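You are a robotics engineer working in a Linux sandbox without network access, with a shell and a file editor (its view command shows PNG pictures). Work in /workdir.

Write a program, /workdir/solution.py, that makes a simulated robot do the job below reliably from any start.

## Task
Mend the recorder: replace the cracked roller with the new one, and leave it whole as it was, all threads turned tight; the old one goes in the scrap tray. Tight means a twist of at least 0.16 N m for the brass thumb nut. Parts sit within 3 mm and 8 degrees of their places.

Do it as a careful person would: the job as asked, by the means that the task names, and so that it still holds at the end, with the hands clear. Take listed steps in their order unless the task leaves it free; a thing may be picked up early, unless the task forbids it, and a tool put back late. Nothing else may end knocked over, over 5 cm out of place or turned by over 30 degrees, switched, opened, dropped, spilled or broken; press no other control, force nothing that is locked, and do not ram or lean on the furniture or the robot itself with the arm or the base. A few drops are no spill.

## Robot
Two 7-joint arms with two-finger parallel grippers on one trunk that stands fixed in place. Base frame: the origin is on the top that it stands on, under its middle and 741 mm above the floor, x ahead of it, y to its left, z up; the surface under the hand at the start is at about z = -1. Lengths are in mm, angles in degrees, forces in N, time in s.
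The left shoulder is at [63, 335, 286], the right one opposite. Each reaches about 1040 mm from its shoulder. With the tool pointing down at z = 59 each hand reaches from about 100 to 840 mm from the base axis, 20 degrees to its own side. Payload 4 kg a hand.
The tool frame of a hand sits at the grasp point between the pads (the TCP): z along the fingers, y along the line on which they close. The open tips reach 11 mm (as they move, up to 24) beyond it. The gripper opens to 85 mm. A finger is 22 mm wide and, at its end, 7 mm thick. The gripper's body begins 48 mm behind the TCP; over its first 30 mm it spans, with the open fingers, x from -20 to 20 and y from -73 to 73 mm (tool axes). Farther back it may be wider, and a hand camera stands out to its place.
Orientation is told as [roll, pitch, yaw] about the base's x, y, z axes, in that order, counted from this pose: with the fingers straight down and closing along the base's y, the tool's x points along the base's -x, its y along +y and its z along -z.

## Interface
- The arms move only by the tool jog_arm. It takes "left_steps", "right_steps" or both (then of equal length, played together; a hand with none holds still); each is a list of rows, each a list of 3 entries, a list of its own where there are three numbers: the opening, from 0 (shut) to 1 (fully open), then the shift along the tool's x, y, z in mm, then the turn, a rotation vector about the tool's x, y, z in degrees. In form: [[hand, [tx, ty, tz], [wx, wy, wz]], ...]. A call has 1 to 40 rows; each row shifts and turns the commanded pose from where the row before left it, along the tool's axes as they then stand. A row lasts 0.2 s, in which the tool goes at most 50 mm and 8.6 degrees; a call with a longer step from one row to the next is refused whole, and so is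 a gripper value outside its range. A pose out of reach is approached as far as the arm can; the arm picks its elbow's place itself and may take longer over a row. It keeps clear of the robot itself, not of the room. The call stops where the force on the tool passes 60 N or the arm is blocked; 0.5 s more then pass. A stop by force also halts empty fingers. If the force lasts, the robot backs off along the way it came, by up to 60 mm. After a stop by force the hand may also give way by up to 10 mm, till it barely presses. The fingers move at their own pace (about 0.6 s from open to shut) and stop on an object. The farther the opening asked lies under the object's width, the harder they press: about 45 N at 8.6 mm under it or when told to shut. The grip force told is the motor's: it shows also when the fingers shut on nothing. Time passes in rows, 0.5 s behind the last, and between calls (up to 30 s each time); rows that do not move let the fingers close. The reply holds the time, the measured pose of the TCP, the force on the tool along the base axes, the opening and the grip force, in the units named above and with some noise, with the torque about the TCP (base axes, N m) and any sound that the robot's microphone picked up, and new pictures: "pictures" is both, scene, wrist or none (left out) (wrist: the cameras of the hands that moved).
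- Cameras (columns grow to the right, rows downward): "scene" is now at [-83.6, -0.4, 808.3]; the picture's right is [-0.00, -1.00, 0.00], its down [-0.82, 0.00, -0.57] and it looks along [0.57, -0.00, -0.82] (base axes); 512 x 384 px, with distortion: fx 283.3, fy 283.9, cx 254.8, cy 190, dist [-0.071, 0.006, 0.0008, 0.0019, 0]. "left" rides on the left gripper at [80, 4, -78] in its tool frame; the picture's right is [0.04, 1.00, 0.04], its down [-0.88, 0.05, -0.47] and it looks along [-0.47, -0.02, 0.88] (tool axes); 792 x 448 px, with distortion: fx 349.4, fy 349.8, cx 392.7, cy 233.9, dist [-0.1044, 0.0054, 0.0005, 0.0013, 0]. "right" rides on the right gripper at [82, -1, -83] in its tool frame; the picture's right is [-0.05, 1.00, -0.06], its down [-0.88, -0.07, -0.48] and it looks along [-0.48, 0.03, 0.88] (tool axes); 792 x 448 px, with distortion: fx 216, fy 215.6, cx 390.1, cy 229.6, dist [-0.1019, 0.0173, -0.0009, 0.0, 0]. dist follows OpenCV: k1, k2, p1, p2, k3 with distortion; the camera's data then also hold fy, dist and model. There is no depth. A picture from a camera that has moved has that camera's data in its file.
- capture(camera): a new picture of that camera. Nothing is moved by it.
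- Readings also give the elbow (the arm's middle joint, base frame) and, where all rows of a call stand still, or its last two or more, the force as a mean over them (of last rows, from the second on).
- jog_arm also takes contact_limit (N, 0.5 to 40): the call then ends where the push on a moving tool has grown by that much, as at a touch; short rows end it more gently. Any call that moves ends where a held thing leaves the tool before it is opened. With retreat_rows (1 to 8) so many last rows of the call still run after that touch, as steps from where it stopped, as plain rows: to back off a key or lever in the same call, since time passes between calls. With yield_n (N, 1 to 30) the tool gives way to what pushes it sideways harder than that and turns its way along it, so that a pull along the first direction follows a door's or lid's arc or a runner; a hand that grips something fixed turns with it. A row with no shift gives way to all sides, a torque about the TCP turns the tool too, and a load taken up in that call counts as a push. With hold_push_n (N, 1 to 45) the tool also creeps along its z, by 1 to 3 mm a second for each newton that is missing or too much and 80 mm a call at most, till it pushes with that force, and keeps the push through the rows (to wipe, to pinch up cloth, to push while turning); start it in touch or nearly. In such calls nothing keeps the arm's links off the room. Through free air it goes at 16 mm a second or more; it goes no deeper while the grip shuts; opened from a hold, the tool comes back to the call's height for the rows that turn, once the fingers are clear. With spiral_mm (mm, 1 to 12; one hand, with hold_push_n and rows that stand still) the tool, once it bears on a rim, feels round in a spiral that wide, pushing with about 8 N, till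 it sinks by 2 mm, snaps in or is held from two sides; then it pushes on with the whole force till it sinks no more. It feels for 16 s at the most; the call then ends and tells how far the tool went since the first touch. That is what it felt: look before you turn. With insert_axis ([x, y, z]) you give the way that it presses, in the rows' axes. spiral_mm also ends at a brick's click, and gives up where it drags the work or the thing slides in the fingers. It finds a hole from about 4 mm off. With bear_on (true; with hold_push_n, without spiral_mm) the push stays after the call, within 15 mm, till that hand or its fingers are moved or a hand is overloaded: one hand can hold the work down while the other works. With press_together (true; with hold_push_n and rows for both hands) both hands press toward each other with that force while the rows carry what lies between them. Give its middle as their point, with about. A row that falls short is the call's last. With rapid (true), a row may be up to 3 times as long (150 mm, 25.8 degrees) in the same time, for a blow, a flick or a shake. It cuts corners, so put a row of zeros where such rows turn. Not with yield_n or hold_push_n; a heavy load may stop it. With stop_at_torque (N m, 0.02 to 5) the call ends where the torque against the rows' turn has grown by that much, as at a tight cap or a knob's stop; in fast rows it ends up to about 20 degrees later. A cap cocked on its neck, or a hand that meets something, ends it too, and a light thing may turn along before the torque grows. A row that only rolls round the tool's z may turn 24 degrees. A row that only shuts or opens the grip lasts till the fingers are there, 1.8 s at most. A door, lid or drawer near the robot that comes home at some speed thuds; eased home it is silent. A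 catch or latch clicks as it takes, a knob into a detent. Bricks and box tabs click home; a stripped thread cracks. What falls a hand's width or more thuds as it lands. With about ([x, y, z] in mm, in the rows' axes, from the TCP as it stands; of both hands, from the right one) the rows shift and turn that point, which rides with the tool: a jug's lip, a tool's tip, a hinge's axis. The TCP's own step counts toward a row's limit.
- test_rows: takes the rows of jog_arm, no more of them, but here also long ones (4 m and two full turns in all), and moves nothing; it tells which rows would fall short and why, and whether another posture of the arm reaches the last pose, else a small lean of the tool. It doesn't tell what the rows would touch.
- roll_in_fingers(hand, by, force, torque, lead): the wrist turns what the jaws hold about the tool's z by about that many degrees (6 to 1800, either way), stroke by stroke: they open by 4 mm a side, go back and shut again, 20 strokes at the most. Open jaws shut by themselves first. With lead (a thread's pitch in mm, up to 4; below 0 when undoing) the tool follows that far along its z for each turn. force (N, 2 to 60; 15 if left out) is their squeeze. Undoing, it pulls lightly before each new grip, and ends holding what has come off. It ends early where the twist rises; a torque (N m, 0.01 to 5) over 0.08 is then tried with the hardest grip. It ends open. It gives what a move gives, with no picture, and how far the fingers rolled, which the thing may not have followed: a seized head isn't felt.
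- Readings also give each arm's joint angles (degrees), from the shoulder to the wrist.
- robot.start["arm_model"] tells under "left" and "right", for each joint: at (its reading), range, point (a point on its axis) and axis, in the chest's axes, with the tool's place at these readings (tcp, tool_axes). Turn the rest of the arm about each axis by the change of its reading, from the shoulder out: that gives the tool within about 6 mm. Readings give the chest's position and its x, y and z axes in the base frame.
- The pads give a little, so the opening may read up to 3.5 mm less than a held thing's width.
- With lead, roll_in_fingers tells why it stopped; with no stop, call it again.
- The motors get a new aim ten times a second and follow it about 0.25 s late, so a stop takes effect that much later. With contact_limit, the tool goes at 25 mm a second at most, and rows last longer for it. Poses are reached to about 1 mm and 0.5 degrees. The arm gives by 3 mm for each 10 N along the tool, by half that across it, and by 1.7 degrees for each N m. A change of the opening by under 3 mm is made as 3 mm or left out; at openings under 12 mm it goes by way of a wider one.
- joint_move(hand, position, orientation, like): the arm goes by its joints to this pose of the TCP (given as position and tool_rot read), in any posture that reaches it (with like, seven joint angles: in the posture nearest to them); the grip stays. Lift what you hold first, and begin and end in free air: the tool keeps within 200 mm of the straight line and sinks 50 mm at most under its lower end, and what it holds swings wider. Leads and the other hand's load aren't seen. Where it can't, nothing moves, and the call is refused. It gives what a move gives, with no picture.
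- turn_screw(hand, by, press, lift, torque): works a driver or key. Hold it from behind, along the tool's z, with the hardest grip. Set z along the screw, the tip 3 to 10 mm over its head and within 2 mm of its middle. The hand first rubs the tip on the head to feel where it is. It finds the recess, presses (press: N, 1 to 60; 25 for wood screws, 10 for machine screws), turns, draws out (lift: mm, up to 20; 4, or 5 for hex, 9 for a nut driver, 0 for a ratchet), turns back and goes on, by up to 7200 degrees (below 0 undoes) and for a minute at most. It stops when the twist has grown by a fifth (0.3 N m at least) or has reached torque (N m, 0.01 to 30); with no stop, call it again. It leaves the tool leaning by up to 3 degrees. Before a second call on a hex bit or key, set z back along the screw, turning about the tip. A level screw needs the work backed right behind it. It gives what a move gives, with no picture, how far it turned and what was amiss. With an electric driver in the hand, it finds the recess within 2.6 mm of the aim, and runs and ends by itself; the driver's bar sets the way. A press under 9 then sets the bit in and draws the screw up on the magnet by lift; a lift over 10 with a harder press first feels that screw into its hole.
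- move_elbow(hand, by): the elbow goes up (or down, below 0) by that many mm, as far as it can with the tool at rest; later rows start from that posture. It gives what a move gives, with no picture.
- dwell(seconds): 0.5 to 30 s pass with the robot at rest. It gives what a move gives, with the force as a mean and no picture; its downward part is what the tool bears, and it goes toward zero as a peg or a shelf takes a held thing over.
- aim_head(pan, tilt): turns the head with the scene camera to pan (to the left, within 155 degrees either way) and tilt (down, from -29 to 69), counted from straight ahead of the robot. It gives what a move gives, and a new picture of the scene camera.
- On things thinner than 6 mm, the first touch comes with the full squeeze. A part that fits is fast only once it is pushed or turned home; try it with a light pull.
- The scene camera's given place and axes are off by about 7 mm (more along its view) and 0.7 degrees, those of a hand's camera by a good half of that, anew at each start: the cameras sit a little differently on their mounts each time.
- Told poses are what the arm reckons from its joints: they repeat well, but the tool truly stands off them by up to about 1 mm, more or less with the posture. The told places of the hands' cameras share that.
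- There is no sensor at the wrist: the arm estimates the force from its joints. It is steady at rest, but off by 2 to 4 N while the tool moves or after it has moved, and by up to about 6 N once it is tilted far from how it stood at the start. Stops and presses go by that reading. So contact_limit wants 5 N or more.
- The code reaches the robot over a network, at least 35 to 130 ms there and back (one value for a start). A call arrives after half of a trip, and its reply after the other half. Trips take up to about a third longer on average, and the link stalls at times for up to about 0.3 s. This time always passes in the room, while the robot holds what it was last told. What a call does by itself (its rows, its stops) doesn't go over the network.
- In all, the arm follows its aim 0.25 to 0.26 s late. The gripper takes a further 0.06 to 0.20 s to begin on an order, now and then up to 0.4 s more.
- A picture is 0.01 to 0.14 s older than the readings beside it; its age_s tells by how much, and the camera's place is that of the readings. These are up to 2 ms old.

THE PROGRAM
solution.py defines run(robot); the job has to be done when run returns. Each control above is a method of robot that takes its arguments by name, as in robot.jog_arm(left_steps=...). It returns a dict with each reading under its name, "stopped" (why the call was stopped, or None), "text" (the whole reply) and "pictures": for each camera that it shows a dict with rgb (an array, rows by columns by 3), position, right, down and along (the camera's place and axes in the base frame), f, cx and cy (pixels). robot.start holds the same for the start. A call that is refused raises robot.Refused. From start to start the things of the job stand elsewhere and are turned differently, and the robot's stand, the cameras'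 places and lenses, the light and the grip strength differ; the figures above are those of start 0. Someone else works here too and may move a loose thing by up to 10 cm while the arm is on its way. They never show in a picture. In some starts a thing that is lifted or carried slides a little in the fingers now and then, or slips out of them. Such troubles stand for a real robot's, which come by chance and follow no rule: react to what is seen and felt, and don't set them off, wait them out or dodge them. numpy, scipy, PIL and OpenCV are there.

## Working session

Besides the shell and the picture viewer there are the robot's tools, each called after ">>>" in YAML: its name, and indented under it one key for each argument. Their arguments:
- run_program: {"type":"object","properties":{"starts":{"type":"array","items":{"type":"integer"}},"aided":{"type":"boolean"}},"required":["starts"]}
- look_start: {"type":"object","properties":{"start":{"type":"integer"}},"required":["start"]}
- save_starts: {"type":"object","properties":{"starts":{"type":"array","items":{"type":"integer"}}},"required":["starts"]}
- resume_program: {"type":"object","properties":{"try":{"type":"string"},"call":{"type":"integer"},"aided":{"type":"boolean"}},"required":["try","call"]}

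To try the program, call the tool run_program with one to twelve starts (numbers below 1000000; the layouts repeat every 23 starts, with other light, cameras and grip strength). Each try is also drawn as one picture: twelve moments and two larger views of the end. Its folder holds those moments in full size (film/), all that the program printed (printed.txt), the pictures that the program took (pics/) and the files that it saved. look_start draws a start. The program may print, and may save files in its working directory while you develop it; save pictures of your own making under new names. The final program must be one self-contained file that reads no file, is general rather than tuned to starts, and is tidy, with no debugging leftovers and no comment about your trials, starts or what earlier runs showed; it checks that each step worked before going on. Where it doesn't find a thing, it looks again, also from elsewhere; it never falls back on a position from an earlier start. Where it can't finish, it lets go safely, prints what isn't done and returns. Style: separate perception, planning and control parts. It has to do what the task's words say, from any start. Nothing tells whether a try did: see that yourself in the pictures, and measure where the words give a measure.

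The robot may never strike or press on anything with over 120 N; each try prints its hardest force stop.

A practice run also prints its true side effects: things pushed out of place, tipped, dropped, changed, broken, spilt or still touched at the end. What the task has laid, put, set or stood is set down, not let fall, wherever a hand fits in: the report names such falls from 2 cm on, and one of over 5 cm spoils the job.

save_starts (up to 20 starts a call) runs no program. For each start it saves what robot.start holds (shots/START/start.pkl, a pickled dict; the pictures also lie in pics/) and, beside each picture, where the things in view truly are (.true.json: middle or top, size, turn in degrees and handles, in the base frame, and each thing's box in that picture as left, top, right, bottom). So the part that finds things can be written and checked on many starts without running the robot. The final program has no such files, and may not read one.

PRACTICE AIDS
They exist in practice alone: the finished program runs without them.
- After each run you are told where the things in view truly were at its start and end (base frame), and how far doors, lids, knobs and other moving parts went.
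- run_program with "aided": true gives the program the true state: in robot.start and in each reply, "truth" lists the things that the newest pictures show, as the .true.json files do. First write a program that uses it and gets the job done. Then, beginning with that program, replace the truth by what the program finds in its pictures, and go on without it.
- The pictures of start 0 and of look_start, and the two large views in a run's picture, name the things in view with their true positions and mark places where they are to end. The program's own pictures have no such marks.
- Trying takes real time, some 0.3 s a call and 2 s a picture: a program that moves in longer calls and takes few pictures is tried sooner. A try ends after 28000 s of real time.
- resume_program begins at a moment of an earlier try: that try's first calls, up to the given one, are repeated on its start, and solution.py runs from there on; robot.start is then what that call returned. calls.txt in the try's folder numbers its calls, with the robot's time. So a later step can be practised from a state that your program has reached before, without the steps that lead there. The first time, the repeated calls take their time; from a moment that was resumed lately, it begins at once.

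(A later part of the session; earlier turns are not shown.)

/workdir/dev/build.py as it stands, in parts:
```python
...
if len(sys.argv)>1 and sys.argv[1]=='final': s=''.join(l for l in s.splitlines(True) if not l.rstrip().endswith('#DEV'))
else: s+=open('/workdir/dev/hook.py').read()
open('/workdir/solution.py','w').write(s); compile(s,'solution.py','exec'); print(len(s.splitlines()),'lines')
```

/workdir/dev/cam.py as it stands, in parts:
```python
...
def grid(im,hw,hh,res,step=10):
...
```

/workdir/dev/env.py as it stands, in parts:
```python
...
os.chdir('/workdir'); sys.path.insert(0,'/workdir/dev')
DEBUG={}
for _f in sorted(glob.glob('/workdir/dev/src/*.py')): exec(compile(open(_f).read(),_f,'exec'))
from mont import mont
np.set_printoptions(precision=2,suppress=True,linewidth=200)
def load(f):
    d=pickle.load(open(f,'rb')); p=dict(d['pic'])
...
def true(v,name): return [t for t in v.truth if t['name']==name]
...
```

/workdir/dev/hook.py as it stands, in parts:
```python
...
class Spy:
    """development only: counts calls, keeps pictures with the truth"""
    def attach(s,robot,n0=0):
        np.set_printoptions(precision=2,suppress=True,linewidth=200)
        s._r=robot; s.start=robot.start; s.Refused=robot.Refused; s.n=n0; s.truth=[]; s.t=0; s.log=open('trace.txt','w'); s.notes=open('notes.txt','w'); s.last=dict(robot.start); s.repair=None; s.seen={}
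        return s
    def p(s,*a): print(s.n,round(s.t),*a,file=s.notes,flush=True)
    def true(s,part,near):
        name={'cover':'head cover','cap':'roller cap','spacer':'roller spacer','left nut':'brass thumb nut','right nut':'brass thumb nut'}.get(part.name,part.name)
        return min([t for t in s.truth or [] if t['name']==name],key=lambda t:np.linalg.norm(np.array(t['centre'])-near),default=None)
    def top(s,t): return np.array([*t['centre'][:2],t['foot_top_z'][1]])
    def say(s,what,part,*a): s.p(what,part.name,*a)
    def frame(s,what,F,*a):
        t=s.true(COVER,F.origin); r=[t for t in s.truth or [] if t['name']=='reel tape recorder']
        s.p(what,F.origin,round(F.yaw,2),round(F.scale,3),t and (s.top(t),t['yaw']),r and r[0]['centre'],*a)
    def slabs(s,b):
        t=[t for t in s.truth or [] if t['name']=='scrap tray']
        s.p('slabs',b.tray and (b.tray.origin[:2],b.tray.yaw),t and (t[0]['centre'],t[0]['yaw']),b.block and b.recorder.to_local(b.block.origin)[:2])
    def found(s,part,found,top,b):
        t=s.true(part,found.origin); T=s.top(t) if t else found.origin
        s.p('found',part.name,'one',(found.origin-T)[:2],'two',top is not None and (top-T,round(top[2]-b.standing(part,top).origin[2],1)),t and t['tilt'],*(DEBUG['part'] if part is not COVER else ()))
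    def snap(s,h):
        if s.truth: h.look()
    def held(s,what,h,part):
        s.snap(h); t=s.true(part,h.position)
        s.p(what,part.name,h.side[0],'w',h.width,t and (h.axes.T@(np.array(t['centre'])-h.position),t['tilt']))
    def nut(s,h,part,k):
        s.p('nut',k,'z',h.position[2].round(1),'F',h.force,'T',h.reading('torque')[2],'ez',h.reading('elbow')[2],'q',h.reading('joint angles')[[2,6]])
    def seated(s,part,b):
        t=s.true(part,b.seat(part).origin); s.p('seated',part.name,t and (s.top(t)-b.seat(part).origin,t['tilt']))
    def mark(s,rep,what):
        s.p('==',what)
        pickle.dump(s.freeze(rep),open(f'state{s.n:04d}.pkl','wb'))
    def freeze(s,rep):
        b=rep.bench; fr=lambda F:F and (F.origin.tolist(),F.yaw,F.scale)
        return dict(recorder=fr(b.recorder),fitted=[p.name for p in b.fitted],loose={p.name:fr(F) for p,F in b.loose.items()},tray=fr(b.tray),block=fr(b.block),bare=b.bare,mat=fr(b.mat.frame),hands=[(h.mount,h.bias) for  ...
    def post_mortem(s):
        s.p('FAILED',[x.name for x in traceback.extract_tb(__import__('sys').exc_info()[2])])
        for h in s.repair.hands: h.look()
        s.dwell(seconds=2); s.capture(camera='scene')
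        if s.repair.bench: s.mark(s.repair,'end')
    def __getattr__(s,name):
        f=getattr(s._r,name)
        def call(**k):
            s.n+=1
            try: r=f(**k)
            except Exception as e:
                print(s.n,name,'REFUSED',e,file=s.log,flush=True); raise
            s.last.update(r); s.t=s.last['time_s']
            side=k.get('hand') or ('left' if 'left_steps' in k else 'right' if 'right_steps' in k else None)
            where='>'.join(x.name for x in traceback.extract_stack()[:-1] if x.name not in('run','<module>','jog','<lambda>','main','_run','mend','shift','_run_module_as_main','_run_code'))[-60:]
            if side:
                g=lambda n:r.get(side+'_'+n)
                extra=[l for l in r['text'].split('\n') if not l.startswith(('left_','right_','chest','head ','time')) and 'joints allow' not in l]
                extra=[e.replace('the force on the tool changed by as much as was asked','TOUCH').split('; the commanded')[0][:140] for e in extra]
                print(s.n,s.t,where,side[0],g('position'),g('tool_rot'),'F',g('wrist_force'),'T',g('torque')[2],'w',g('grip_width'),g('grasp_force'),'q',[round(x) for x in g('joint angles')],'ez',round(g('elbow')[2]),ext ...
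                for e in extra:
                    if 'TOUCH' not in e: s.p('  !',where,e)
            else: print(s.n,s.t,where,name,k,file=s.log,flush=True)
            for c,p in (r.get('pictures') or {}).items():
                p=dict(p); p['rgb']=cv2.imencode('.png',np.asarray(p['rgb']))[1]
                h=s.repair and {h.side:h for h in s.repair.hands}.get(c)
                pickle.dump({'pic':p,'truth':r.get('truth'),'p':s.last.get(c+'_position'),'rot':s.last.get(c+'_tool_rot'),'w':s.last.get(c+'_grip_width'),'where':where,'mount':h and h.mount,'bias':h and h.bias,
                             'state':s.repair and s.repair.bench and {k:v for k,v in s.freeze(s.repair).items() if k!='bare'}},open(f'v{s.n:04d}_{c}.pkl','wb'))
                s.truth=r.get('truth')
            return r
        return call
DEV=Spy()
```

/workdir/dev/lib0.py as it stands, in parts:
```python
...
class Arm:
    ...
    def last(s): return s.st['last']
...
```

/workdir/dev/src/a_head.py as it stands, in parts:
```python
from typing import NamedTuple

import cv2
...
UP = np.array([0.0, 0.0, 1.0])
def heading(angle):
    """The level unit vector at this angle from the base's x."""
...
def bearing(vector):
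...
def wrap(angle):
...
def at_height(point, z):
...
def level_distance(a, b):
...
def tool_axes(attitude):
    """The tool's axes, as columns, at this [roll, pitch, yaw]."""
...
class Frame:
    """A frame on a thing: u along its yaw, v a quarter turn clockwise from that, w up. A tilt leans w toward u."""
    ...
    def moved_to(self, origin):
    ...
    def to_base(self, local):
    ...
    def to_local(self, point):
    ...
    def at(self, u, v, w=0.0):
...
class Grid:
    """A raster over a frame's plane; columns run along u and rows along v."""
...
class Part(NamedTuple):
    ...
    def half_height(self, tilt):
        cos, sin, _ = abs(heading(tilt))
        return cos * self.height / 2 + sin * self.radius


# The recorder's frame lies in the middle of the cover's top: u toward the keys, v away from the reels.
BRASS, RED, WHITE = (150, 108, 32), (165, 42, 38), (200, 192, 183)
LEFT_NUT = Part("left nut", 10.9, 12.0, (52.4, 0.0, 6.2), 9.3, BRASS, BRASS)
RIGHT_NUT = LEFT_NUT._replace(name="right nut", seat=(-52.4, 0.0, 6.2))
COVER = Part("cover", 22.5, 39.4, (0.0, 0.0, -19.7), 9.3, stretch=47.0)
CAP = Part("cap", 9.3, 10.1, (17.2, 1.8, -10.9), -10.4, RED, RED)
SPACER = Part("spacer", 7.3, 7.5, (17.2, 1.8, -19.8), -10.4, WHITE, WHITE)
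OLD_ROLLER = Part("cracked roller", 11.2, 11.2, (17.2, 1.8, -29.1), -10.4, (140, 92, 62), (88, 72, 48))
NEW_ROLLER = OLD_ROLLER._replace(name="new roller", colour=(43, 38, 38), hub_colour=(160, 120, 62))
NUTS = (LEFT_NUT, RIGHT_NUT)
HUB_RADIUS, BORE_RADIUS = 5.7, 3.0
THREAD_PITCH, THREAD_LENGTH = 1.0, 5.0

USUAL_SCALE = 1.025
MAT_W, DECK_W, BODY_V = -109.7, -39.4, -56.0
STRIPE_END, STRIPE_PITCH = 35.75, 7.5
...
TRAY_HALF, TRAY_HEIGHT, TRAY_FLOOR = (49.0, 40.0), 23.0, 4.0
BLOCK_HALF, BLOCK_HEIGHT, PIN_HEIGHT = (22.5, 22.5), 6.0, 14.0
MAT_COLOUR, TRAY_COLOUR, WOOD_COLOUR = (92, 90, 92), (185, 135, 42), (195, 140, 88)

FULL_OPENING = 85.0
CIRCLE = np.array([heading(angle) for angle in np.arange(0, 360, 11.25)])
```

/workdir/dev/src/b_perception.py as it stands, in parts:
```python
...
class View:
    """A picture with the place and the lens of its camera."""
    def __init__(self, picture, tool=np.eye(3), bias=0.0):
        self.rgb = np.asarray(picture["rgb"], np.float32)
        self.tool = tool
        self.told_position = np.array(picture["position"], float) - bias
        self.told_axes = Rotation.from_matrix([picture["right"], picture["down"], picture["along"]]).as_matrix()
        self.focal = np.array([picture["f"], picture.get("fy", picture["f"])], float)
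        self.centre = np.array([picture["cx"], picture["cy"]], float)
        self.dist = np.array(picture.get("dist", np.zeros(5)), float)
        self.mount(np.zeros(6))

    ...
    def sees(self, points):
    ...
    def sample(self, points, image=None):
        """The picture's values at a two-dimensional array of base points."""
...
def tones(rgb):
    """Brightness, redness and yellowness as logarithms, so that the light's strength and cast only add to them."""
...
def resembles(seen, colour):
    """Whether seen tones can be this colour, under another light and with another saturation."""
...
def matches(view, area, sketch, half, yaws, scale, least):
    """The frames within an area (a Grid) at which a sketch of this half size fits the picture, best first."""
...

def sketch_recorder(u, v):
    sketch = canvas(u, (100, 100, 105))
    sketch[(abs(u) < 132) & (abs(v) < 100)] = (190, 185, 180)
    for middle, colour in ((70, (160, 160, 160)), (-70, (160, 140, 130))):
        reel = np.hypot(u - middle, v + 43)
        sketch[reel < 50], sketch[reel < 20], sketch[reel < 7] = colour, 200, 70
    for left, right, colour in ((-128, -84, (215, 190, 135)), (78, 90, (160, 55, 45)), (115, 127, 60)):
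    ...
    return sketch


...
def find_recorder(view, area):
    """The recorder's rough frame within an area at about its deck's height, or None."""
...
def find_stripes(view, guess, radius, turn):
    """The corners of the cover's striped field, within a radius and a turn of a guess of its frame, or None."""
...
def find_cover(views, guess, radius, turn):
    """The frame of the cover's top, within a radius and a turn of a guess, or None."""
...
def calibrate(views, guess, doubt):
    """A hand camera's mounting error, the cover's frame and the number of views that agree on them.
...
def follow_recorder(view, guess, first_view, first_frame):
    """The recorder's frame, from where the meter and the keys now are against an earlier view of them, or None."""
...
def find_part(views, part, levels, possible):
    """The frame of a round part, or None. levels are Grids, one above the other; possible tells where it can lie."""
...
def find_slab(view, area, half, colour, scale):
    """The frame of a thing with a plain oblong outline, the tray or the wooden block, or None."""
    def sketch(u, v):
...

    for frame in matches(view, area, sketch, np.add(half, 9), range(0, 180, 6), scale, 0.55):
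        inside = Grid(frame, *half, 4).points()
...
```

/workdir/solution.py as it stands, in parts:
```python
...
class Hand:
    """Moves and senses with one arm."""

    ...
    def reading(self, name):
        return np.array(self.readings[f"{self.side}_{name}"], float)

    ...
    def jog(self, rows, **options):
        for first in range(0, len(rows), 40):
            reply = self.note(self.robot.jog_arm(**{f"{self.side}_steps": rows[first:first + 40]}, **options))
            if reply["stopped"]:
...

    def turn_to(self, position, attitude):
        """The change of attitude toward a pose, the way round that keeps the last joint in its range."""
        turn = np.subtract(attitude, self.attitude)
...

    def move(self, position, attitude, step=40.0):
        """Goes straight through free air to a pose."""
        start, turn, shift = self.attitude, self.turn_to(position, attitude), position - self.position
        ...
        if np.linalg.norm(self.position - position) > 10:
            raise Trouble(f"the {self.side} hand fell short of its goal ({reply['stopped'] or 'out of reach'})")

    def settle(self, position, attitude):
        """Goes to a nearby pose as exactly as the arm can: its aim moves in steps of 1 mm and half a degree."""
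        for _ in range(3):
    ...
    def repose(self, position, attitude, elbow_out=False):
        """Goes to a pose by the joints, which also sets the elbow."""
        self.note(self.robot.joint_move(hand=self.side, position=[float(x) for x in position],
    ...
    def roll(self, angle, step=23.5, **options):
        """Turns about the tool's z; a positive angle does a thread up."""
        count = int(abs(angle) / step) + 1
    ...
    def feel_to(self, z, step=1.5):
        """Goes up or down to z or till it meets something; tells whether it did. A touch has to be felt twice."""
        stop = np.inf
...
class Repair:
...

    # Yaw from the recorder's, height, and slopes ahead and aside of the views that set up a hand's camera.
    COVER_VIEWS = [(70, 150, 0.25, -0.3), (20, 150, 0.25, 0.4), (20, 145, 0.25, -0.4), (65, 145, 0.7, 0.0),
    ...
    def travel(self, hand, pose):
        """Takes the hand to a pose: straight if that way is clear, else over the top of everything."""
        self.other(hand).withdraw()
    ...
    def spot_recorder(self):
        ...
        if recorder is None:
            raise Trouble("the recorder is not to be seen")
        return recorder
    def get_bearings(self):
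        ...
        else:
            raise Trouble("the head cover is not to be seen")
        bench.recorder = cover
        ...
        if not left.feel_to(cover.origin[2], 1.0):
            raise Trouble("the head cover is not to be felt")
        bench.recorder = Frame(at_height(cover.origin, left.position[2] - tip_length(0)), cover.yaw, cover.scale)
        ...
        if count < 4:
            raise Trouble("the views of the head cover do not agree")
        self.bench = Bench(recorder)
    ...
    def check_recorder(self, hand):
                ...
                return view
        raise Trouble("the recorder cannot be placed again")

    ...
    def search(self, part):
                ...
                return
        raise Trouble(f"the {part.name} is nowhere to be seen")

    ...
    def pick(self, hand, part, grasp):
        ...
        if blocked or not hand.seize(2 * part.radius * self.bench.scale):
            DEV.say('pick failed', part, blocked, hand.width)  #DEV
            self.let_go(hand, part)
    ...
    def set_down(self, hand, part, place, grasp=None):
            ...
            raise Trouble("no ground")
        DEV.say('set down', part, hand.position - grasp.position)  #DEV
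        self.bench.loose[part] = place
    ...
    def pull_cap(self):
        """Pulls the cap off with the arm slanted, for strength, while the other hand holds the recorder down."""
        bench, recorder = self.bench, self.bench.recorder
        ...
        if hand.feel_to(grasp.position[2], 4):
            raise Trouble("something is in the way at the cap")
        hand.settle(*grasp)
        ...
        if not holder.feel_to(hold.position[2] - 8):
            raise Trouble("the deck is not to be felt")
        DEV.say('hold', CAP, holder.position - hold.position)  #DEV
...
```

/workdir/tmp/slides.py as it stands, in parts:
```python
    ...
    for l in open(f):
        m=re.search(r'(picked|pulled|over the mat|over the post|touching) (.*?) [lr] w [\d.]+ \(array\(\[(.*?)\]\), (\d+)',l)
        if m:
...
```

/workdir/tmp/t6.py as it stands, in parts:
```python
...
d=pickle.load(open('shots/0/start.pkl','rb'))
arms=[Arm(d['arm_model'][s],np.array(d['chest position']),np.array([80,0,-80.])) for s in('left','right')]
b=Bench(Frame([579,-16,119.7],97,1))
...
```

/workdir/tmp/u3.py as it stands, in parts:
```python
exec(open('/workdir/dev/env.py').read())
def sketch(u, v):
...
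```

View /workdir/tmp/m.png

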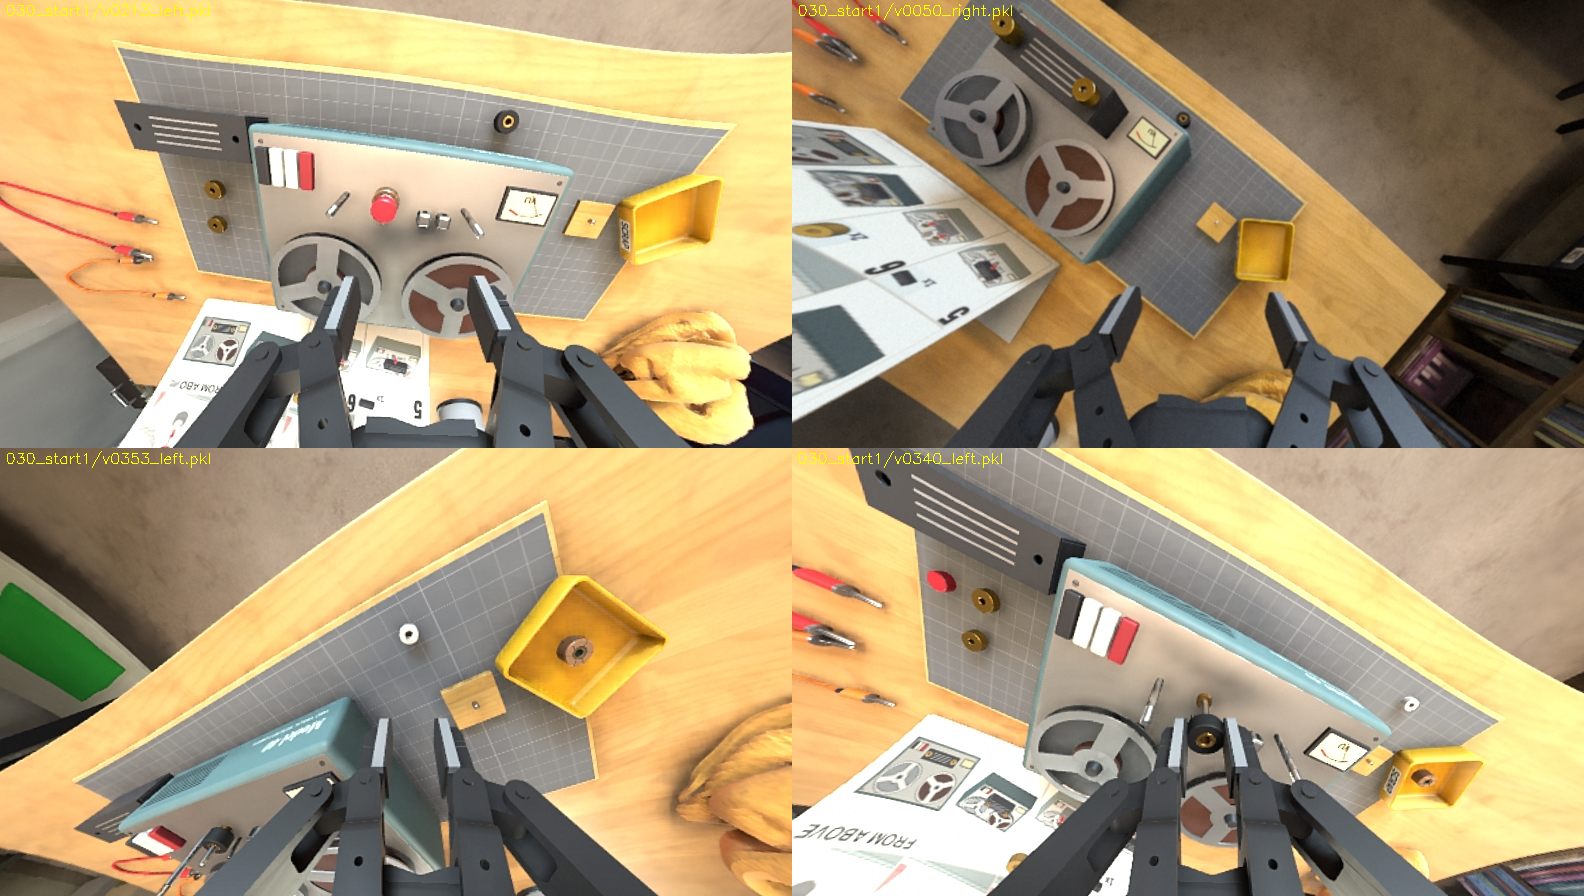

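```bash
cd /workdir && python - <<'EOF'
import re
p='dev/src/a_head.py'; s=open(p).read()
s=s.replace('''from typing import NamedTuple
''','''"""Replaces the cracked roller of a reel tape recorder. Lengths are in mm, angles in degrees, forces in N."""

from contextlib import contextmanager, suppress
from itertools import product
from typing import NamedTuple
''')
s=s.replace('''        return cos * self.height / 2 + sin * self.radius
''','''        return cos * self.height / 2 + sin * self.radius

    @property
    def lift(self):
        """How far it has to rise from its seat to be well clear of its post."""
        return self.post - self.seat[2] + self.height / 2 + 5
''')
s=s.replace("THREAD_PITCH, THREAD_LENGTH = 1.0, 5.0","THREAD_PITCH, THREAD_LENGTH = 0.75, 5.0\nTIGHT = 0.16  # N m")
s=s.replace("MAT_W, DECK_W, BODY_V = -109.7, -39.4, -56.0","TABLE_W, MAT_W, DECK_W, BODY_V = -120.5, -109.7, -39.4, -56.0")
s=s.replace('''FULL_OPENING = 85.0
CIRCLE = np.array([heading(angle) for angle in np.arange(0, 360, 11.25)])
''','''FULL_OPENING, FINGER_HALF = 85.0, 11.0
LIGHT, FIRM, HARD = 3.5, 5.0, 12.0  # grips, as how far the opening lies under the width of the thing
STROKE = 280.0  # how far the wrist turns a nut in one hold
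PITCH_RANGE = (-25.0, 55.0)  # within which the hand stays clear of the ground
CIRCLE = np.array([heading(angle) for angle in np.arange(0, 360, 11.25)])

''')
open(p,'w').write(s)
p='dev/src/b_perception.py'; s=open(p).read()
i=s.index('    for frame in matches(view, area, sketch, np.add(half, 9)')
s=s[:i]+'''    square = CIRCLE / abs(CIRCLE).max(1, keepdims=True)
    outlines = [square * [*np.add(half, margin), 0] for margin in np.arange(-10, 12, 1.5)]
    for frame in matches(view, area, sketch, np.add(half, 9), range(0, 180, 6), scale, 0.45):
        inside, across = Grid(frame, *half, 4).points(), tones(view.sample(frame.to_base(outlines)))
        edged = np.percentile(np.linalg.norm(across[3:] - across[:-3], axis=-1).max(0), 15) > 0.65
        if edged and view.sees(inside).all() and resembles(tones(np.median(view.sample(inside), (0, 1))), colour):
            return frame
    return None


def find_mat(view, grid, sure):
    """Which points of a grid look like most of those that are sure to lie on the mat."""
    plan = tones(cv2.medianBlur(view.sample(grid.points()), 3))
    off = plan - np.median(plan[sure], axis=0)
    return (abs(off[..., 0]) < 0.7) & (np.linalg.norm(off[..., 1:], axis=-1) < 0.3) & view.sees(grid.points())


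'''
open(p,'w').write(s)
EOF
cat > dev/src/c_planning.py <<'EOF'
# ======================================================================================================================
# Planning
# ======================================================================================================================

class Pose(NamedTuple):
    position: np.ndarray
    attitude: tuple

    @classmethod
    def bringing(cls, offset, point, attitude):
        """The pose that brings what lies at this offset in the tool's frame to a point."""
        return cls(point - tool_axes(attitude) @ offset, attitude)

    def raised(self, by):
        return Pose(self.position + by * UP, self.attitude)


class Load(NamedTuple):
    """A part in the fingers."""
    part: Part
    width: float
    offset: np.ndarray  # of its middle, in the tool's frame
    lean: float  # of its axis against the fingers, about the line on which they close


def lean_in_hand(part, place, attitude):
    """A part's lean against the fingers, counted the way round that is easiest to set right."""
    axis, period = place.axes[2], 360 if part in (CAP, COVER) else 180
    least = -np.mean(PITCH_RANGE) - period / 2
    return (bearing([axis[2], axis @ heading(attitude[2])]) - attitude[1] - least) % period + least


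def release_pitch(lean):
    """The hand's pitch that brings a held part as near to upright as can be."""
    return float(np.clip(-lean, *PITCH_RANGE))


def tip_length(opening):
    """How far the fingertips reach beyond the TCP."""
    return np.interp(opening, [0, 14, 22, 32, 45, 60, 85], [24.0, 24.4, 24.1, 23.3, 21.9, 18.9, 11.1])


def hand_outline(opening):
    """Points on the fingers, the gripper's body, the wrist and the camera, in the tool's frame."""
    inner = opening / 2
    sections = [(FINGER_HALF, inner + thickness, back) for thickness, back in ((0, 0), (7, 0), (14, 8), (16, 32))]
    sections += [(20, inner + 32, 50), (20, 72, 80), (38, 45, 110), (55, 55, 220)]
    corners = np.linspace(sections[:-1], sections[1:], 4).reshape(-1, 1, 3)
    flanks = (corners * list(product(np.linspace(-1, 1, 7), (-1, 1), [-1]))).reshape(-1, 3)
    return np.vstack([flanks, list(product((60, 85, 110), (-25, 0, 25), [-88]))]) + tip_length(opening) * UP


class Arm:
    """What one arm can reach, and where it has to go to see something."""

    def __init__(self, model, chest, camera):
        shoulder, elbow, wrist = np.array(model["point"], float)[1::2]
        self.shoulder = shoulder + chest
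        self.sign = np.sign(shoulder[1])
        self.span = np.linalg.norm(elbow - shoulder) + np.linalg.norm(wrist - elbow) - 15
        self.hand_length = np.linalg.norm(model["tcp"] - wrist)
        self.camera = camera

    def spare_reach(self, position, attitude=(0, 0, 0)):
        wrist = position - self.hand_length * tool_axes(attitude)[:, 2]
        return self.span - np.linalg.norm(wrist - self.shoulder)

    def reaches(self, pose):
        return self.spare_reach(*pose) > 0 and abs(self.twist(pose.position, pose.attitude[2])) < STROKE / 2

    def easy_yaw(self, position):
        """The yaw at which the last joint stands in the middle of its range."""
        return bearing(position - self.shoulder) + 180

    def twist(self, position, yaw):
        return wrap(yaw - self.easy_yaw(position))

    def posture(self, position, yaw, elbow_out=False):
        """Rough joint angles for a pose, with the elbow up or swung outward."""
        turn, twist = -self.sign * bearing(position - self.shoulder), -self.sign * self.twist(position, yaw)
        if elbow_out:
            return [float(turn - 55), 50, -75, 95, 20, 60, float(twist)]
        return [float(turn), 30, 0, 75, 0, 75, float(twist)]

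    def eye(self, pose):
        return pose.position + tool_axes(pose.attitude) @ self.camera

    def viewpoint(self, target, yaw, height, ahead=0.25, aside=0.0):
        """The pose in which the camera, from this height, sees the target at these slopes ahead of and beside it."""
        eye = target + height * (UP - ahead * heading(yaw) - aside * heading(yaw + 90))
        return Pose.bringing(self.camera, eye, (0, 0, yaw))

    def overview(self, target, distance):
        """A pose in which the camera is aimed at the target, as steeply as the arm's reach allows."""
        yaw = self.easy_yaw(target)
        poses = [Pose.bringing(self.camera, Frame(target, yaw, tilt=slant).at(0, 0, distance), (0, 25 + slant, yaw))
                 for slant in range(-5, 50, 5)]
        return next((pose for pose in poses if self.spare_reach(*pose) > 10), poses[-1])


class Solid(NamedTuple):
    """An upright block with rounded corners; its frame lies in the middle of its top."""
    frame: Frame
    half: tuple
    rounding: float

    def gaps(self, points):
        local = self.frame.to_local(points)
        level = np.linalg.norm(np.maximum(abs(local[..., :2]) - self.half, 0), axis=-1) - self.rounding
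        return np.maximum(level, local[..., 2])


class Bench:
    """What is known about where things are."""

    RECORDER = [((0, BODY_V, DECK_W), (138, 105), 3),  # case
                ((70, -98, -23), (0, 0), 60), ((-70, -98, -23), (0, 0), 60),  # reels
                ((102, 15, -29), (25, 15), 1),  # keys
                ((-25, -8, -24), (12, 5), 2), ((16, -14, -22), (0, 0), 2),  # heads and capstan
                *(((*part.seat[:2], part.post), (0, 0), BORE_RADIUS) for part in (*NUTS, CAP))]
    TRAY = [*(((side * TRAY_HALF[0], 0, TRAY_HEIGHT), (0, TRAY_HALF[1]), 3) for side in (-1, 1)),
            *(((0, side * TRAY_HALF[1], TRAY_HEIGHT), (TRAY_HALF[0], 0), 3) for side in (-1, 1))]
    BLOCK = [((0, 0, BLOCK_HEIGHT), BLOCK_HALF, 1), ((0, 0, PIN_HEIGHT), (0, 0), 2)]

    def __init__(self, recorder):
        self.recorder = recorder
        self.fitted = dict.fromkeys([*NUTS, COVER, CAP, SPACER, OLD_ROLLER], 0.0)  # how far each is above its seat
        self.loose = {}
        self.tray = self.block = None
        self.mat = Grid(Frame(recorder.at(0, -30, MAT_W), recorder.yaw), 360, 125, 4)
        self.bare = np.zeros(self.mat.u.shape, bool)

    scale = property(lambda self: self.recorder.scale)
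    mat_z = property(lambda self: self.level(MAT_W))
    safe_z = property(lambda self: self.level(62))

    def level(self, w):
        return self.recorder.at(0, 0, w)[2]

    def seat(self, part, rise=0.0):
        return self.recorder.moved_to(self.recorder.to_base(part.seat) + rise * UP)

    def place(self, part):
        return self.seat(part, self.fitted[part]) if part in self.fitted else self.loose[part]

    def forget(self, part):
        self.fitted.pop(part, None)
        self.loose.pop(part, None)

    def note_fitted(self, part, rise):
        self.forget(part)
        self.fitted[part] = rise

    def note_loose(self, part, place):
        self.forget(part)
        self.loose[part] = place

    def standing_z(self, part):
        return self.mat_z + self.scale * part.height / 2

    def stands_on_mat(self, part):
        place = self.place(part)
        by_block = self.block and Solid(self.block, BLOCK_HALF, part.radius).gaps(place.origin - 50 * UP) < 2
        return abs(place.tilt) < 15 and abs(place.origin[2] - self.standing_z(part)) < 3.5 and not by_block

    def solids(self, but=None):
        things = [(self.recorder, self.RECORDER)]
        things += [(frame.moved_to(at_height(frame.origin, self.mat_z)), shapes)
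                   for frame, shapes in ((self.tray, self.TRAY), (self.block, self.BLOCK)) if frame]
        solids = [Solid(frame.moved_to(frame.to_base(top)), *shape) for frame, shapes in things for top, *shape in shapes]
        for part in {*self.fitted, *self.loose} - {but}:
            place = self.place(part)
            top = Frame(place.origin + part.half_height(place.tilt) * UP, place.yaw, self.scale)
            solids.append(Solid(top, (part.stretch, 0), part.radius))
        return solids

    def gaps(self, points, but=None):
        return np.min([solid.gaps(points) for solid in self.solids(but)], 0)

    def rooms(self, poses, opening, but=None):
        """For each pose, the least gap between the hand and the things around it."""
        outline = hand_outline(opening)
        return self.gaps(np.array([pose.position + outline @ tool_axes(pose.attitude).T for pose in poses]), but).min(1)

    def in_sight(self, eye, points, but=None):
        return np.all(self.gaps(points + np.multiply.outer(np.arange(0.04, 0.6, 0.04), eye - points), but) > 0, 0)

    def may_lie_at(self, part, points):
        """Whether a round part can have its middle at these points: near something that bears it, but not inside."""
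        bulky = [solid for solid in self.solids(part) if solid.rounding > BORE_RADIUS or min(solid.half) > 0]
        gaps = np.min([solid.gaps(points) for solid in bulky], 0)
        return (gaps > 0) & ((gaps < part.radius + 8) | (points[..., 2] < self.mat_z + part.radius + 12))

    def can_work(self, arm, point):
        return arm.spare_reach(at_height(point, self.safe_z)) > 0

    def can_travel(self, arm, pose):
        return arm.reaches(pose.raised(max(self.safe_z - pose.position[2], 0)))

    def opening(self, part):
        return 2 * part.radius * self.scale + (18 if part is COVER else 10)


def grasp_offset(part, tilt=0.0, pitch=0.0, aside=0.0):
    """Where in the tool's frame a part is held, so that the fingers' lowest corner stays clear of its ground."""
    cos, sin, _ = heading(pitch)
    bite = (min(3.5, part.half_height(tilt) - 2.2) - aside * sin - FINGER_HALF * abs(sin)) / cos
    return np.array([aside, 0, tip_length(2 * part.radius) - bite])


def seat_attitude(bench, part):
    """The hand's attitude at a part's seat; at the spindle the fingers pass between the capstan and a stud."""
    return 0, 0, bench.recorder.yaw + (0 if part is COVER else 120)


def plan_grasp(bench, arm, part):
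    """The grasp on a part that best joins room for the hand with a good hold, or None."""
    place = bench.place(part)
    if part in bench.fitted:
        return Pose.bringing(grasp_offset(part), place.origin, seat_attitude(bench, part))
    if part is COVER:
        attitudes = [(0, float(np.clip(place.tilt, *PITCH_RANGE)), place.yaw)]
    else:
        attitudes = [(0, pitch, yaw) for pitch in (0, 12, -12, -25) for yaw in place.yaw + np.arange(0, 360, 12)
                     if abs(place.axes[2] @ heading(yaw + 90)) < 0.3]
    poses, flaws = [], []
    for attitude, aside, lift in product(attitudes, (0, 5, -5), (0, 2, 4)):
        offset, lean = grasp_offset(part, place.tilt, attitude[1], aside) + lift * UP, lean_in_hand(part, place, attitude)
        pose = Pose.bringing(offset, place.origin, attitude)
        overlap = tip_length(2 * part.radius) + part.height / 2 * abs(place.axes[2, 2]) - offset[2]
        if overlap > 1.5 and bench.can_travel(arm, pose):
            poses.append(pose)
            flaws.append(0.8 * offset[2] + 0.7 * abs(aside) + 0.15 * abs(attitude[1])
                         + abs(arm.twist(place.origin, attitude[2])) / 200
                         + 5 * abs(place.axes[2] @ heading(attitude[2] + 90))
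                         + 0.5 * max(abs(lean + release_pitch(lean)) - 45, 0))
    if poses:
        rooms = bench.rooms(poses, bench.opening(part), part)
        best = np.argmax(np.where(rooms > 0.5, np.minimum(rooms, 5) - flaws, -np.inf))
        if rooms[best] > 0.5:
            return poses[best]
    return None


def plan_close_views(bench, arm, part):
    """Two poses from which to measure a loose part, a steep one and one with the fingers over it, or None."""
    place, grasp = bench.loose[part], plan_grasp(bench, arm, part)
    rim = place.origin + part.radius * CIRCLE[::4] + part.half_height(place.tilt) * UP
    options = []
    for height, turn in product((145, 180, 215, 250), range(-180, 180, 20)):
        yaw = turn + (grasp.attitude[2] if grasp else arm.easy_yaw(place.origin))
        poses = [arm.viewpoint(rim.mean(0), yaw, height, ahead) for ahead in (0.1, 0.57)]
        if all(bench.can_travel(arm, pose) for pose in poses) and bench.rooms(poses, bench.opening(part)).min() > 10:
            seen = np.mean([bench.in_sight(arm.eye(pose), rim, part) for pose in poses])
            options.append((20 * seen - height / 40 - abs(turn) / 90, poses))
    return max(options, key=lambda option: option[0])[1] if options else None


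def plan_release(bench, arm, load, ground):
    """The pose in which the load stands on a point of the ground, with most room for the hand, or None."""
    part, pitch = load.part, release_pitch(load.lean)
    middle = ground + bench.scale * part.half_height(load.lean + pitch) * UP
    handiest = arm.easy_yaw(ground) - arm.sign * max(pitch, 0)  # a slanted hand leans out to its own side
    yaws = [bench.recorder.yaw] if part is COVER else handiest + np.array(sorted(range(-90, 91, 15), key=abs))
    poses = [Pose.bringing(load.offset, middle, (0, pitch, yaw)) for yaw in yaws]
    rooms = np.minimum(bench.rooms(poses, bench.opening(part)), 12) * [bench.can_travel(arm, pose) for pose in poses]
    return poses[rooms.argmax()] if rooms.max() > 6 else None


def plan_parking(bench, arm, load, next_arm):
    """A free point on the mat, within reach of the arm that is to take the load next, and the release; or None."""
    part = load.part
    size = 2 * np.array([part.radius + 12, part.radius + 12 + part.stretch / 3]) / bench.mat.step
    points = bench.mat.points()[cv2.erode(bench.bare.astype(np.uint8), np.ones(size.astype(int)), borderValue=0) > 0]
    ends = [points + share * part.stretch * heading(bench.recorder.yaw) for share in np.linspace(-1, 1, 5)]
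    gaps = bench.gaps(np.array(ends)).min(0) - part.radius
    u, v, _ = bench.recorder.to_local(points).T
    if part is COVER:
        flaws = np.hypot(u - 215 * arm.sign, v - 20)
    else:  # small parts keep out of the cover's place
        flaws = np.hypot(u - 200 * arm.sign, v + 55) + 2 * np.maximum(v + 45, 0) + 10 * np.maximum(26 - gaps, 0)
    for index in np.argsort(flaws):
        if gaps[index] > 10 and bench.can_work(next_arm, points[index]):
            if pose := plan_release(bench, arm, load, points[index]):
                return points[index], pose
    return None


EOF
cat > dev/src/d_control.py <<'EOF'
# ======================================================================================================================
# Control
# ======================================================================================================================

class Trouble(Exception):
    """Something that could not be done."""


class Setback(Trouble):
    """A trouble after which the step is worth another try."""


class Slip(Setback):
    def __init__(self, position):
        super().__init__("it slipped out of the fingers")
        self.position = position


class Hand:
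    """Moves and senses with one arm."""

    def __init__(self, robot, side, readings):
        self.robot, self.side, self.readings = robot, side, readings
        self.opening = min(self.width, FULL_OPENING)
        self.mount, self.bias, self.tare = np.zeros(6), np.zeros(3), np.zeros(3)
        self.load = None
        self.sounds = ""  # heard since the load was taken
        camera = self.axes.T @ (self.look().position - self.position)
        self.arm = Arm(robot.start["arm_model"][side], np.array(readings["chest position"], float), camera)
        self.rest = Pose(np.array([430.0, 450.0 * self.arm.sign, 380.0]), (0, 0, 180))

    def reading(self, name):
        return np.array(self.readings[f"{self.side}_{name}"], float)

    position = property(lambda self: self.reading("position") - self.bias)
    attitude = property(lambda self: self.reading("tool_rot"))
    axes = property(lambda self: tool_axes(self.attitude))
    force = property(lambda self: self.reading("wrist_force") - self.tare)
    width = property(lambda self: float(self.reading("grip_width")))
    z = property(lambda self: self.position[2])

    def note(self, reply):
        self.readings.update(reply)
        self.sounds += "".join(line for line in reply["text"].splitlines() if "heard:" in line)
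        if self.load and self.width < self.load.width - 3:
            self.load = None
            raise Slip(self.position)
        return reply

    def look(self):
        picture = self.robot.capture(camera=self.side)["pictures"][self.side]
        return View(picture, self.axes, self.bias).mount(self.mount)

    def row(self, shift=(0, 0, 0), turn=(0, 0, 0)):
        return [float(self.opening / FULL_OPENING), [float(x) for x in shift], [float(x) for x in turn]]

    def jog(self, rows, **options):
        for first in range(0, len(rows), 40):
            reply = self.note(self.robot.jog_arm(**{f"{self.side}_steps": rows[first:first + 40]}, **options))
            if reply["stopped"]:
                break
        return reply

    def turn_to(self, position, attitude):
        """The change of attitude toward a pose, the way round that keeps the last joint in its range."""
        turn = np.subtract(attitude, self.attitude)
        turn[2] = (self.arm.twist(position, attitude[2]) + self.arm.easy_yaw(position)
                   - self.arm.twist(self.position, self.attitude[2]) - self.arm.easy_yaw(self.position))
        return turn

    def move(self, position, attitude, step=40.0):
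        """Goes straight through free air to a pose."""
        start, turn, shift = self.attitude, self.turn_to(position, attitude), position - self.position
        count = int(max(np.linalg.norm(shift) / step, np.linalg.norm(turn) / 8)) + 1
        axes = [tool_axes(start + turn * k / count) for k in range(count + 1)]
        rows = [self.row(a.T @ shift / count, Rotation.from_matrix(a.T @ b).as_rotvec(degrees=True))
                for a, b in zip(axes, axes[1:])]
        reply = self.jog(rows + [self.row()])
        if np.linalg.norm(self.position - position) > 10:
            raise Setback(f"the {self.side} hand fell short of its goal ({reply['stopped'] or 'out of reach'})")

    def settle(self, position, attitude):
        """Goes to a nearby pose as exactly as the arm can: its aim moves in steps of 1 mm and half a degree."""
        for _ in range(3):
            shift, turn = position - self.position, wrap(attitude - self.attitude)
            if max(abs(shift)) < 0.6 and max(abs(turn)) < 0.45:
                break
            self.move(self.position + np.round(shift), self.attitude + np.round(2 * turn) / 2)

    def repose(self, position, attitude, elbow_out=False):
        """Goes to a pose by the joints, which also sets the elbow."""
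        self.note(self.robot.joint_move(hand=self.side, position=[float(x) for x in position],
                                        orientation=[float(x) for x in wrap(np.array(attitude))],
                                        like=self.arm.posture(position, attitude[2], elbow_out)))

    def set_elbow(self, z):
        self.note(self.robot.move_elbow(hand=self.side, by=float(z - self.reading("elbow")[2])))

    def withdraw(self):
        if np.linalg.norm(self.position - self.rest.position) > 20:
            self.rise_to(min(self.rest.position[2], self.z + 140))
            self.repose(*self.rest)

    def shift(self, vector, step=40.0, **options):
        count = int(np.linalg.norm(vector) / step) + 1
        return self.jog([self.row(self.axes.T @ vector / count)] * count, **options)

    def roll(self, angle, step=23.5, **options):
        """Turns about the tool's z; a positive angle does a thread up."""
        count = int(abs(angle) / step) + 1
        return self.jog([self.row(turn=(0, 0, angle / count))] * count, **options)

    def rise_to(self, z):
        if z > self.z + 1:
            self.shift((z - self.z) * UP)

    def feel_to(self, z, step=1.5):
        """Goes up or down to z or till it meets something; tells whether it did. A touch has to be felt twice."""
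        stop = np.inf
        while self.shift((z - self.z) * UP, step, contact_limit=6)["stopped"]:
            if abs(self.z - stop) < 0.5:
                return True
            stop, step = self.z, min(step, 1.5)
        return False

    def grip(self, opening):
        self.opening = float(np.clip(opening, 0, FULL_OPENING))
        self.jog([self.row()] * 2)

    def seize(self, part, place, squeeze=FIRM):
        """Shuts on a part at this place; tells whether it is there."""
        width = 2 * part.radius * place.scale
        self.load, self.sounds = None, ""
        self.grip(width - squeeze)
        if abs(self.width - width) < 2.5:
            offset = self.axes.T @ (place.origin - self.position) * [1, 0, 1]
            self.load = Load(part, self.width, offset, lean_in_hand(part, place, self.attitude))
        return self.load is not None

    def zero_force(self):
        self.jog([self.row()] * 3)
        self.tare = self.reading("wrist_force")

    def bear(self, force):
        """Presses down on something with this force, or pulls on it below 0, till it gives way or makes a sound.

        Side forces are kept off it. Gives the shift that takes the force off again."""
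        inward, start, strain = heading(bearing(self.arm.shoulder - self.position)), self.z, np.zeros(3)
        sounds = self.sounds
        for _ in range(24):
            if self.force[2] / force > 1 or abs(self.z - start) > 5 or self.sounds != sounds:
                break
            step = 0.25 * at_height(self.force, 0) - 2.5 * np.sign(force) * (UP - 0.25 * inward)
            strain += step
            self.shift(step, 2.5)
        return -strain

    def mean_torque(self, angle):
        """Turns on by this angle in small steps and gives the mean torque about the vertical."""
        torques = []
        for _ in range(14):
            self.roll(angle / 14)
            torques.append(self.reading("torque")[2])
        DEV.p('torques', np.array(torques))  #DEV
        return np.mean(torques)


EOF
cat > dev/src/e_job.py <<'EOF'
class Worker:
    """Both hands at the bench: finds things, and takes and sets down parts."""

    # Yaw from the recorder's, height, and slopes ahead and aside of the views that set up a hand's camera.
    COVER_VIEWS = [(70, 150, 0.25, -0.3), (20, 150, 0.25, 0.4), (20, 145, 0.25, -0.4), (65, 145, 0.7, 0.0),
                   (110, 145, 0.6, 0.0), (160, 145, 0.25, 0.4), (160, 150, 0.25, -0.4), (110, 145, 0.25, 0.3)]
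    # The points around the recorder, as u and v, over which a thing is looked for.
    ROUND = [(-230, -30), (-130, 100), (60, 100), (0, -30), (230, -30), (-370, 0), (370, 0), (-190, -130), (190, -130)]

    def __init__(self, robot):
        self.robot = robot
        readings = dict(robot.start)
        self.hands = self.left, self.right = [Hand(robot, side, readings) for side in ("left", "right")]
        self.bench = self.first_deck = None

    # Getting about

    def other(self, hand):
        return self.right if hand is self.left else self.left

    def hand_for(self, point, goal=None):
        """The hand for work at a point: one that also reaches the goal, if there is one, else the nearer."""
        def merit(hand):
            able = [self.bench.can_work(hand.arm, each) for each in (point, goal) if each is not None]
            return all(able), hand.arm.spare_reach(point)
        return max(self.hands, key=merit)

    def travel(self, hand, pose):
        """Takes the hand to a pose: straight if that way is clear, else over the top of everything."""
        self.other(hand).withdraw()
        shift, turn = pose.position - hand.position, hand.turn_to(*pose)
        way = [Pose(hand.position + k * shift, hand.attitude + k * turn) for k in np.linspace(0, 1, 25)]
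        if hand.load or self.bench.rooms(way, hand.opening).min() < 10 or np.linalg.norm(shift) > 120:
            hand.rise_to(self.bench.safe_z)
            hand.move(*pose.raised(max(self.bench.safe_z - pose.position[2], 0)))
        if np.linalg.norm(pose.position - hand.position) > 2 or max(abs(hand.turn_to(*pose))) > 2:
            hand.move(*pose)

    def look_from(self, hand, pose):
        self.travel(hand, pose)
        return hand.look()

    # Finding the recorder

    def spot_recorder(self):
        area = Grid(Frame([550, 0, 90]), 550, 300, 4)
        for aim in (None, (0, 45), (25, 50), (-25, 50)):
            reply = self.robot.aim_head(pan=aim[0], tilt=aim[1]) if aim else self.robot.capture(camera="scene")
            if recorder := find_recorder(View(reply["pictures"]["scene"]), area):
                return recorder
        raise Trouble("the recorder is not to be seen")

    def feel_cover(self):
        """Places the recorder by a look at its cover and a touch on it; gives that view."""
        bench, hand = self.bench, self.left
        for turn, height in ((105, 220), (75, 200), (120, 240)):
            view = self.look_from(hand, hand.arm.viewpoint(bench.recorder.origin, bench.recorder.yaw + turn, height))
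            if (corners := find_stripes(view, bench.recorder, 55, 9)) is not None:
                break
        else:
            raise Setback("the head cover is not to be seen")
        middle, yaw = corners.mean(0), bearing(corners[2] - corners[0])
        hand.grip(0)
        self.travel(hand, Pose(middle + 50 * UP, (0, 0, yaw + 90)))
        if not hand.feel_to(middle[2], 1.0):
            raise Setback("the head cover is not to be felt")
        bench.recorder = Frame(at_height(middle, hand.z - tip_length(0)), yaw, bench.scale)
        hand.rise_to(bench.safe_z)
        return view

    def view_cover(self, hand):
        recorder = self.bench.recorder
        hand.grip(FULL_OPENING)
        poses = [hand.arm.viewpoint(recorder.origin, recorder.yaw + turn, *place) for turn, *place in self.COVER_VIEWS]
        return [self.look_from(hand, pose) for pose in poses if hand.arm.reaches(pose)]

    def view_deck(self):
        recorder = self.bench.recorder
        return self.look_from(self.left, self.left.arm.viewpoint(recorder.at(0, 15, DECK_W), recorder.yaw + 100, 185))

    def get_bearings(self):
        """Finds the recorder, sets up both hand cameras on its cover and maps the mat on either side of it."""
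        left, right = self.hands
        self.free_hands()
        self.bench = Bench(self.spot_recorder())
        views = [self.feel_cover(), *self.view_cover(left)]
        mount, recorder, agreeing = calibrate(views, self.bench.recorder, [20, 20, 0.05, 5, 0.1])
        DEV.frame('recorder', recorder, mount, agreeing)  #DEV
        if agreeing < 5:
            raise Setback("the views of the head cover do not agree")
        left.mount, self.bench = mount, Bench(recorder)
        self.first_deck = self.view_deck(), recorder
        self.map_mat(left)
        right.mount, seen, _ = calibrate(self.view_cover(right), recorder, [0.7, 0.7, 0.05, 0.3, 0.002])
        right.bias = right.bias + seen.origin - recorder.origin
        DEV.frame('right', seen, right.mount, _)  #DEV
        self.map_mat(right)

    def check_recorder(self):
        """Measures anew where the recorder stands."""
        for _ in range(5):
            guess = self.bench.recorder
            found = follow_recorder(self.view_deck(), guess, *self.first_deck)
            rough = found or self.spot_recorder()
            self.bench.recorder = Frame(at_height(rough.origin, guess.origin[2]), rough.yaw, guess.scale)
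            DEV.follow(found, guess)  #DEV
            if found and level_distance(found.origin, guess.origin) < 2:
                return
        raise Trouble("the recorder cannot be placed again")

    # Finding loose things

    def survey(self, hand, point):
        """Looks down on the table around a point and notes the tray and the block; gives the view."""
        bench, point = self.bench, at_height(point, self.bench.mat_z)
        self.travel(hand, hand.arm.overview(point, 290))
        if not hand.load and hand.opening < FULL_OPENING:
            hand.grip(FULL_OPENING)
        view = hand.look()
        area = Grid(Frame(point + 15 * UP), 170, 170, 2)
        bench.tray = find_slab(view, area, TRAY_HALF, TRAY_COLOUR, 1) or bench.tray
        area = Grid(Frame(point + BLOCK_HEIGHT * UP), 130, 130, 1.5)
        bench.block = find_slab(view, area, BLOCK_HALF, WOOD_COLOUR, bench.scale) or bench.block
        DEV.slabs(bench)  #DEV
        return view

    def map_mat(self, hand):
        """Notes the bare places of the mat on this hand's side of the recorder."""
        bench, side = self.bench, hand.arm.sign
        view = self.survey(hand, bench.recorder.at(240 * side, -40))
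        beside_case = (abs(bench.mat.u - 190 * side) < 40) & (abs(bench.mat.v) < 60)
        bench.bare |= find_mat(view, bench.mat, beside_case) & (side * bench.mat.u > 130)

    def round_of_table(self):
        return [self.bench.recorder.at(u, v) for u, v in self.ROUND]

    def find_tray(self):
        """Looks where the tray is now; gives the views that it was last found in."""
        bench = self.bench
        points = ([bench.tray.origin] if bench.tray else []) + self.round_of_table()
        bench.tray = None
        for point in points:
            views = self.view_twice(point)
            if bench.tray:
                return views
        raise Trouble("the scrap tray is nowhere to be seen")

    def view_twice(self, point):
        """Two views of the table around a point, from places side by side."""
        hand = self.hand_for(point)
        around = Frame(point, hand.arm.easy_yaw(point))
        return [self.survey(hand, around.at(20, side)) for side in (-45, 45)]

    def detect(self, views, part, near, radius, levels):
        """The frame of a loose part whose middle is within a radius of a point and at one of these levels, or None."""
        bench = self.bench
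        guesses = [bench.recorder.moved_to(at_height(near, z)) for z in levels]
        if part is not COVER:
            grids = [Grid(guess, radius, radius, part.radius / 3) for guess in guesses]
            return find_part(views, part, grids, lambda points: bench.may_lie_at(part, points))
        for guess in guesses[1::3]:
            if top := find_cover(views, guess.moved_to(guess.at(0, 0, part.height / 2)), radius, 87):
                return top.moved_to(top.at(0, 0, -part.height / 2))
        return None

    def search(self, part, points):
        """The frame of a loose part, looked for around each point in turn, or None."""
        levels = np.arange(self.bench.level(TABLE_W), self.bench.level(15), 6) + part.height / 2
        for point in points:
            place = self.detect(self.view_twice(point), part, point, 160, levels)
            DEV.found('search', part, place, point)  #DEV
            if place:
                return place
        return None

    def feel_rise(self, part):
        """How far above its seat a part stands on its post, by a touch on its top; None if it is not there."""
        bench, hand = self.bench, self.left
        top = bench.seat(part).at(0, 0, part.height / 2)
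        pose = Pose(top + tip_length(10) * UP, (0, 0, bench.recorder.yaw + 90))
        self.travel(hand, pose.raised(part.lift + 4))
        hand.grip(10)
        hand.settle(*pose.raised(part.lift))
        touched = hand.feel_to(pose.position[2] + 7, 4) or hand.feel_to(pose.position[2] - 4)
        rise = hand.z - pose.position[2]
        hand.shift(part.lift * UP, 8)
        DEV.felt(part, touched, rise, bench)  #DEV
        return rise if touched and rise > -2.5 else None

    def locate(self, part):
        """Finds out where a part has got to: near its last place, on its post, or anywhere on the table."""
        bench = self.bench
        near, seat = bench.place(part).origin, bench.seat(part).origin
        place = self.search(part, [near])
        if level_distance(place.origin, seat) < 3 if place else level_distance(near, seat) < 60:
            if (rise := self.feel_rise(part)) is not None:
                return bench.note_fitted(part, max(rise, 0.0))
        place = place or self.search(part, sorted(self.round_of_table(), key=lambda point: level_distance(point, near)))
        if place is None:
            raise Trouble(f"the {part.name} is nowhere to be seen")
        bench.note_loose(part, place)

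    def inspect(self, hand, part):
        """Measures a loose part from close by."""
        bench, guess = self.bench, self.bench.loose[part].origin
        poses = plan_close_views(bench, hand.arm, part)
        if poses is None:
            raise Setback("it cannot be seen from close by")
        hand.grip(bench.opening(part))
        views = [self.look_from(hand, pose) for pose in poses]
        place = self.detect(views, part, guess, 45, guess[2] + np.array([-6, 0, 6]))
        DEV.found('close', part, place, guess)  #DEV
        if place is None:
            raise Setback("it is not where it was")
        bench.note_loose(part, place)
        if bench.stands_on_mat(part):  # the mat's height is better known than the depth that the views give
            top, eye = place.at(0, 0, part.height / 2), views[0].position
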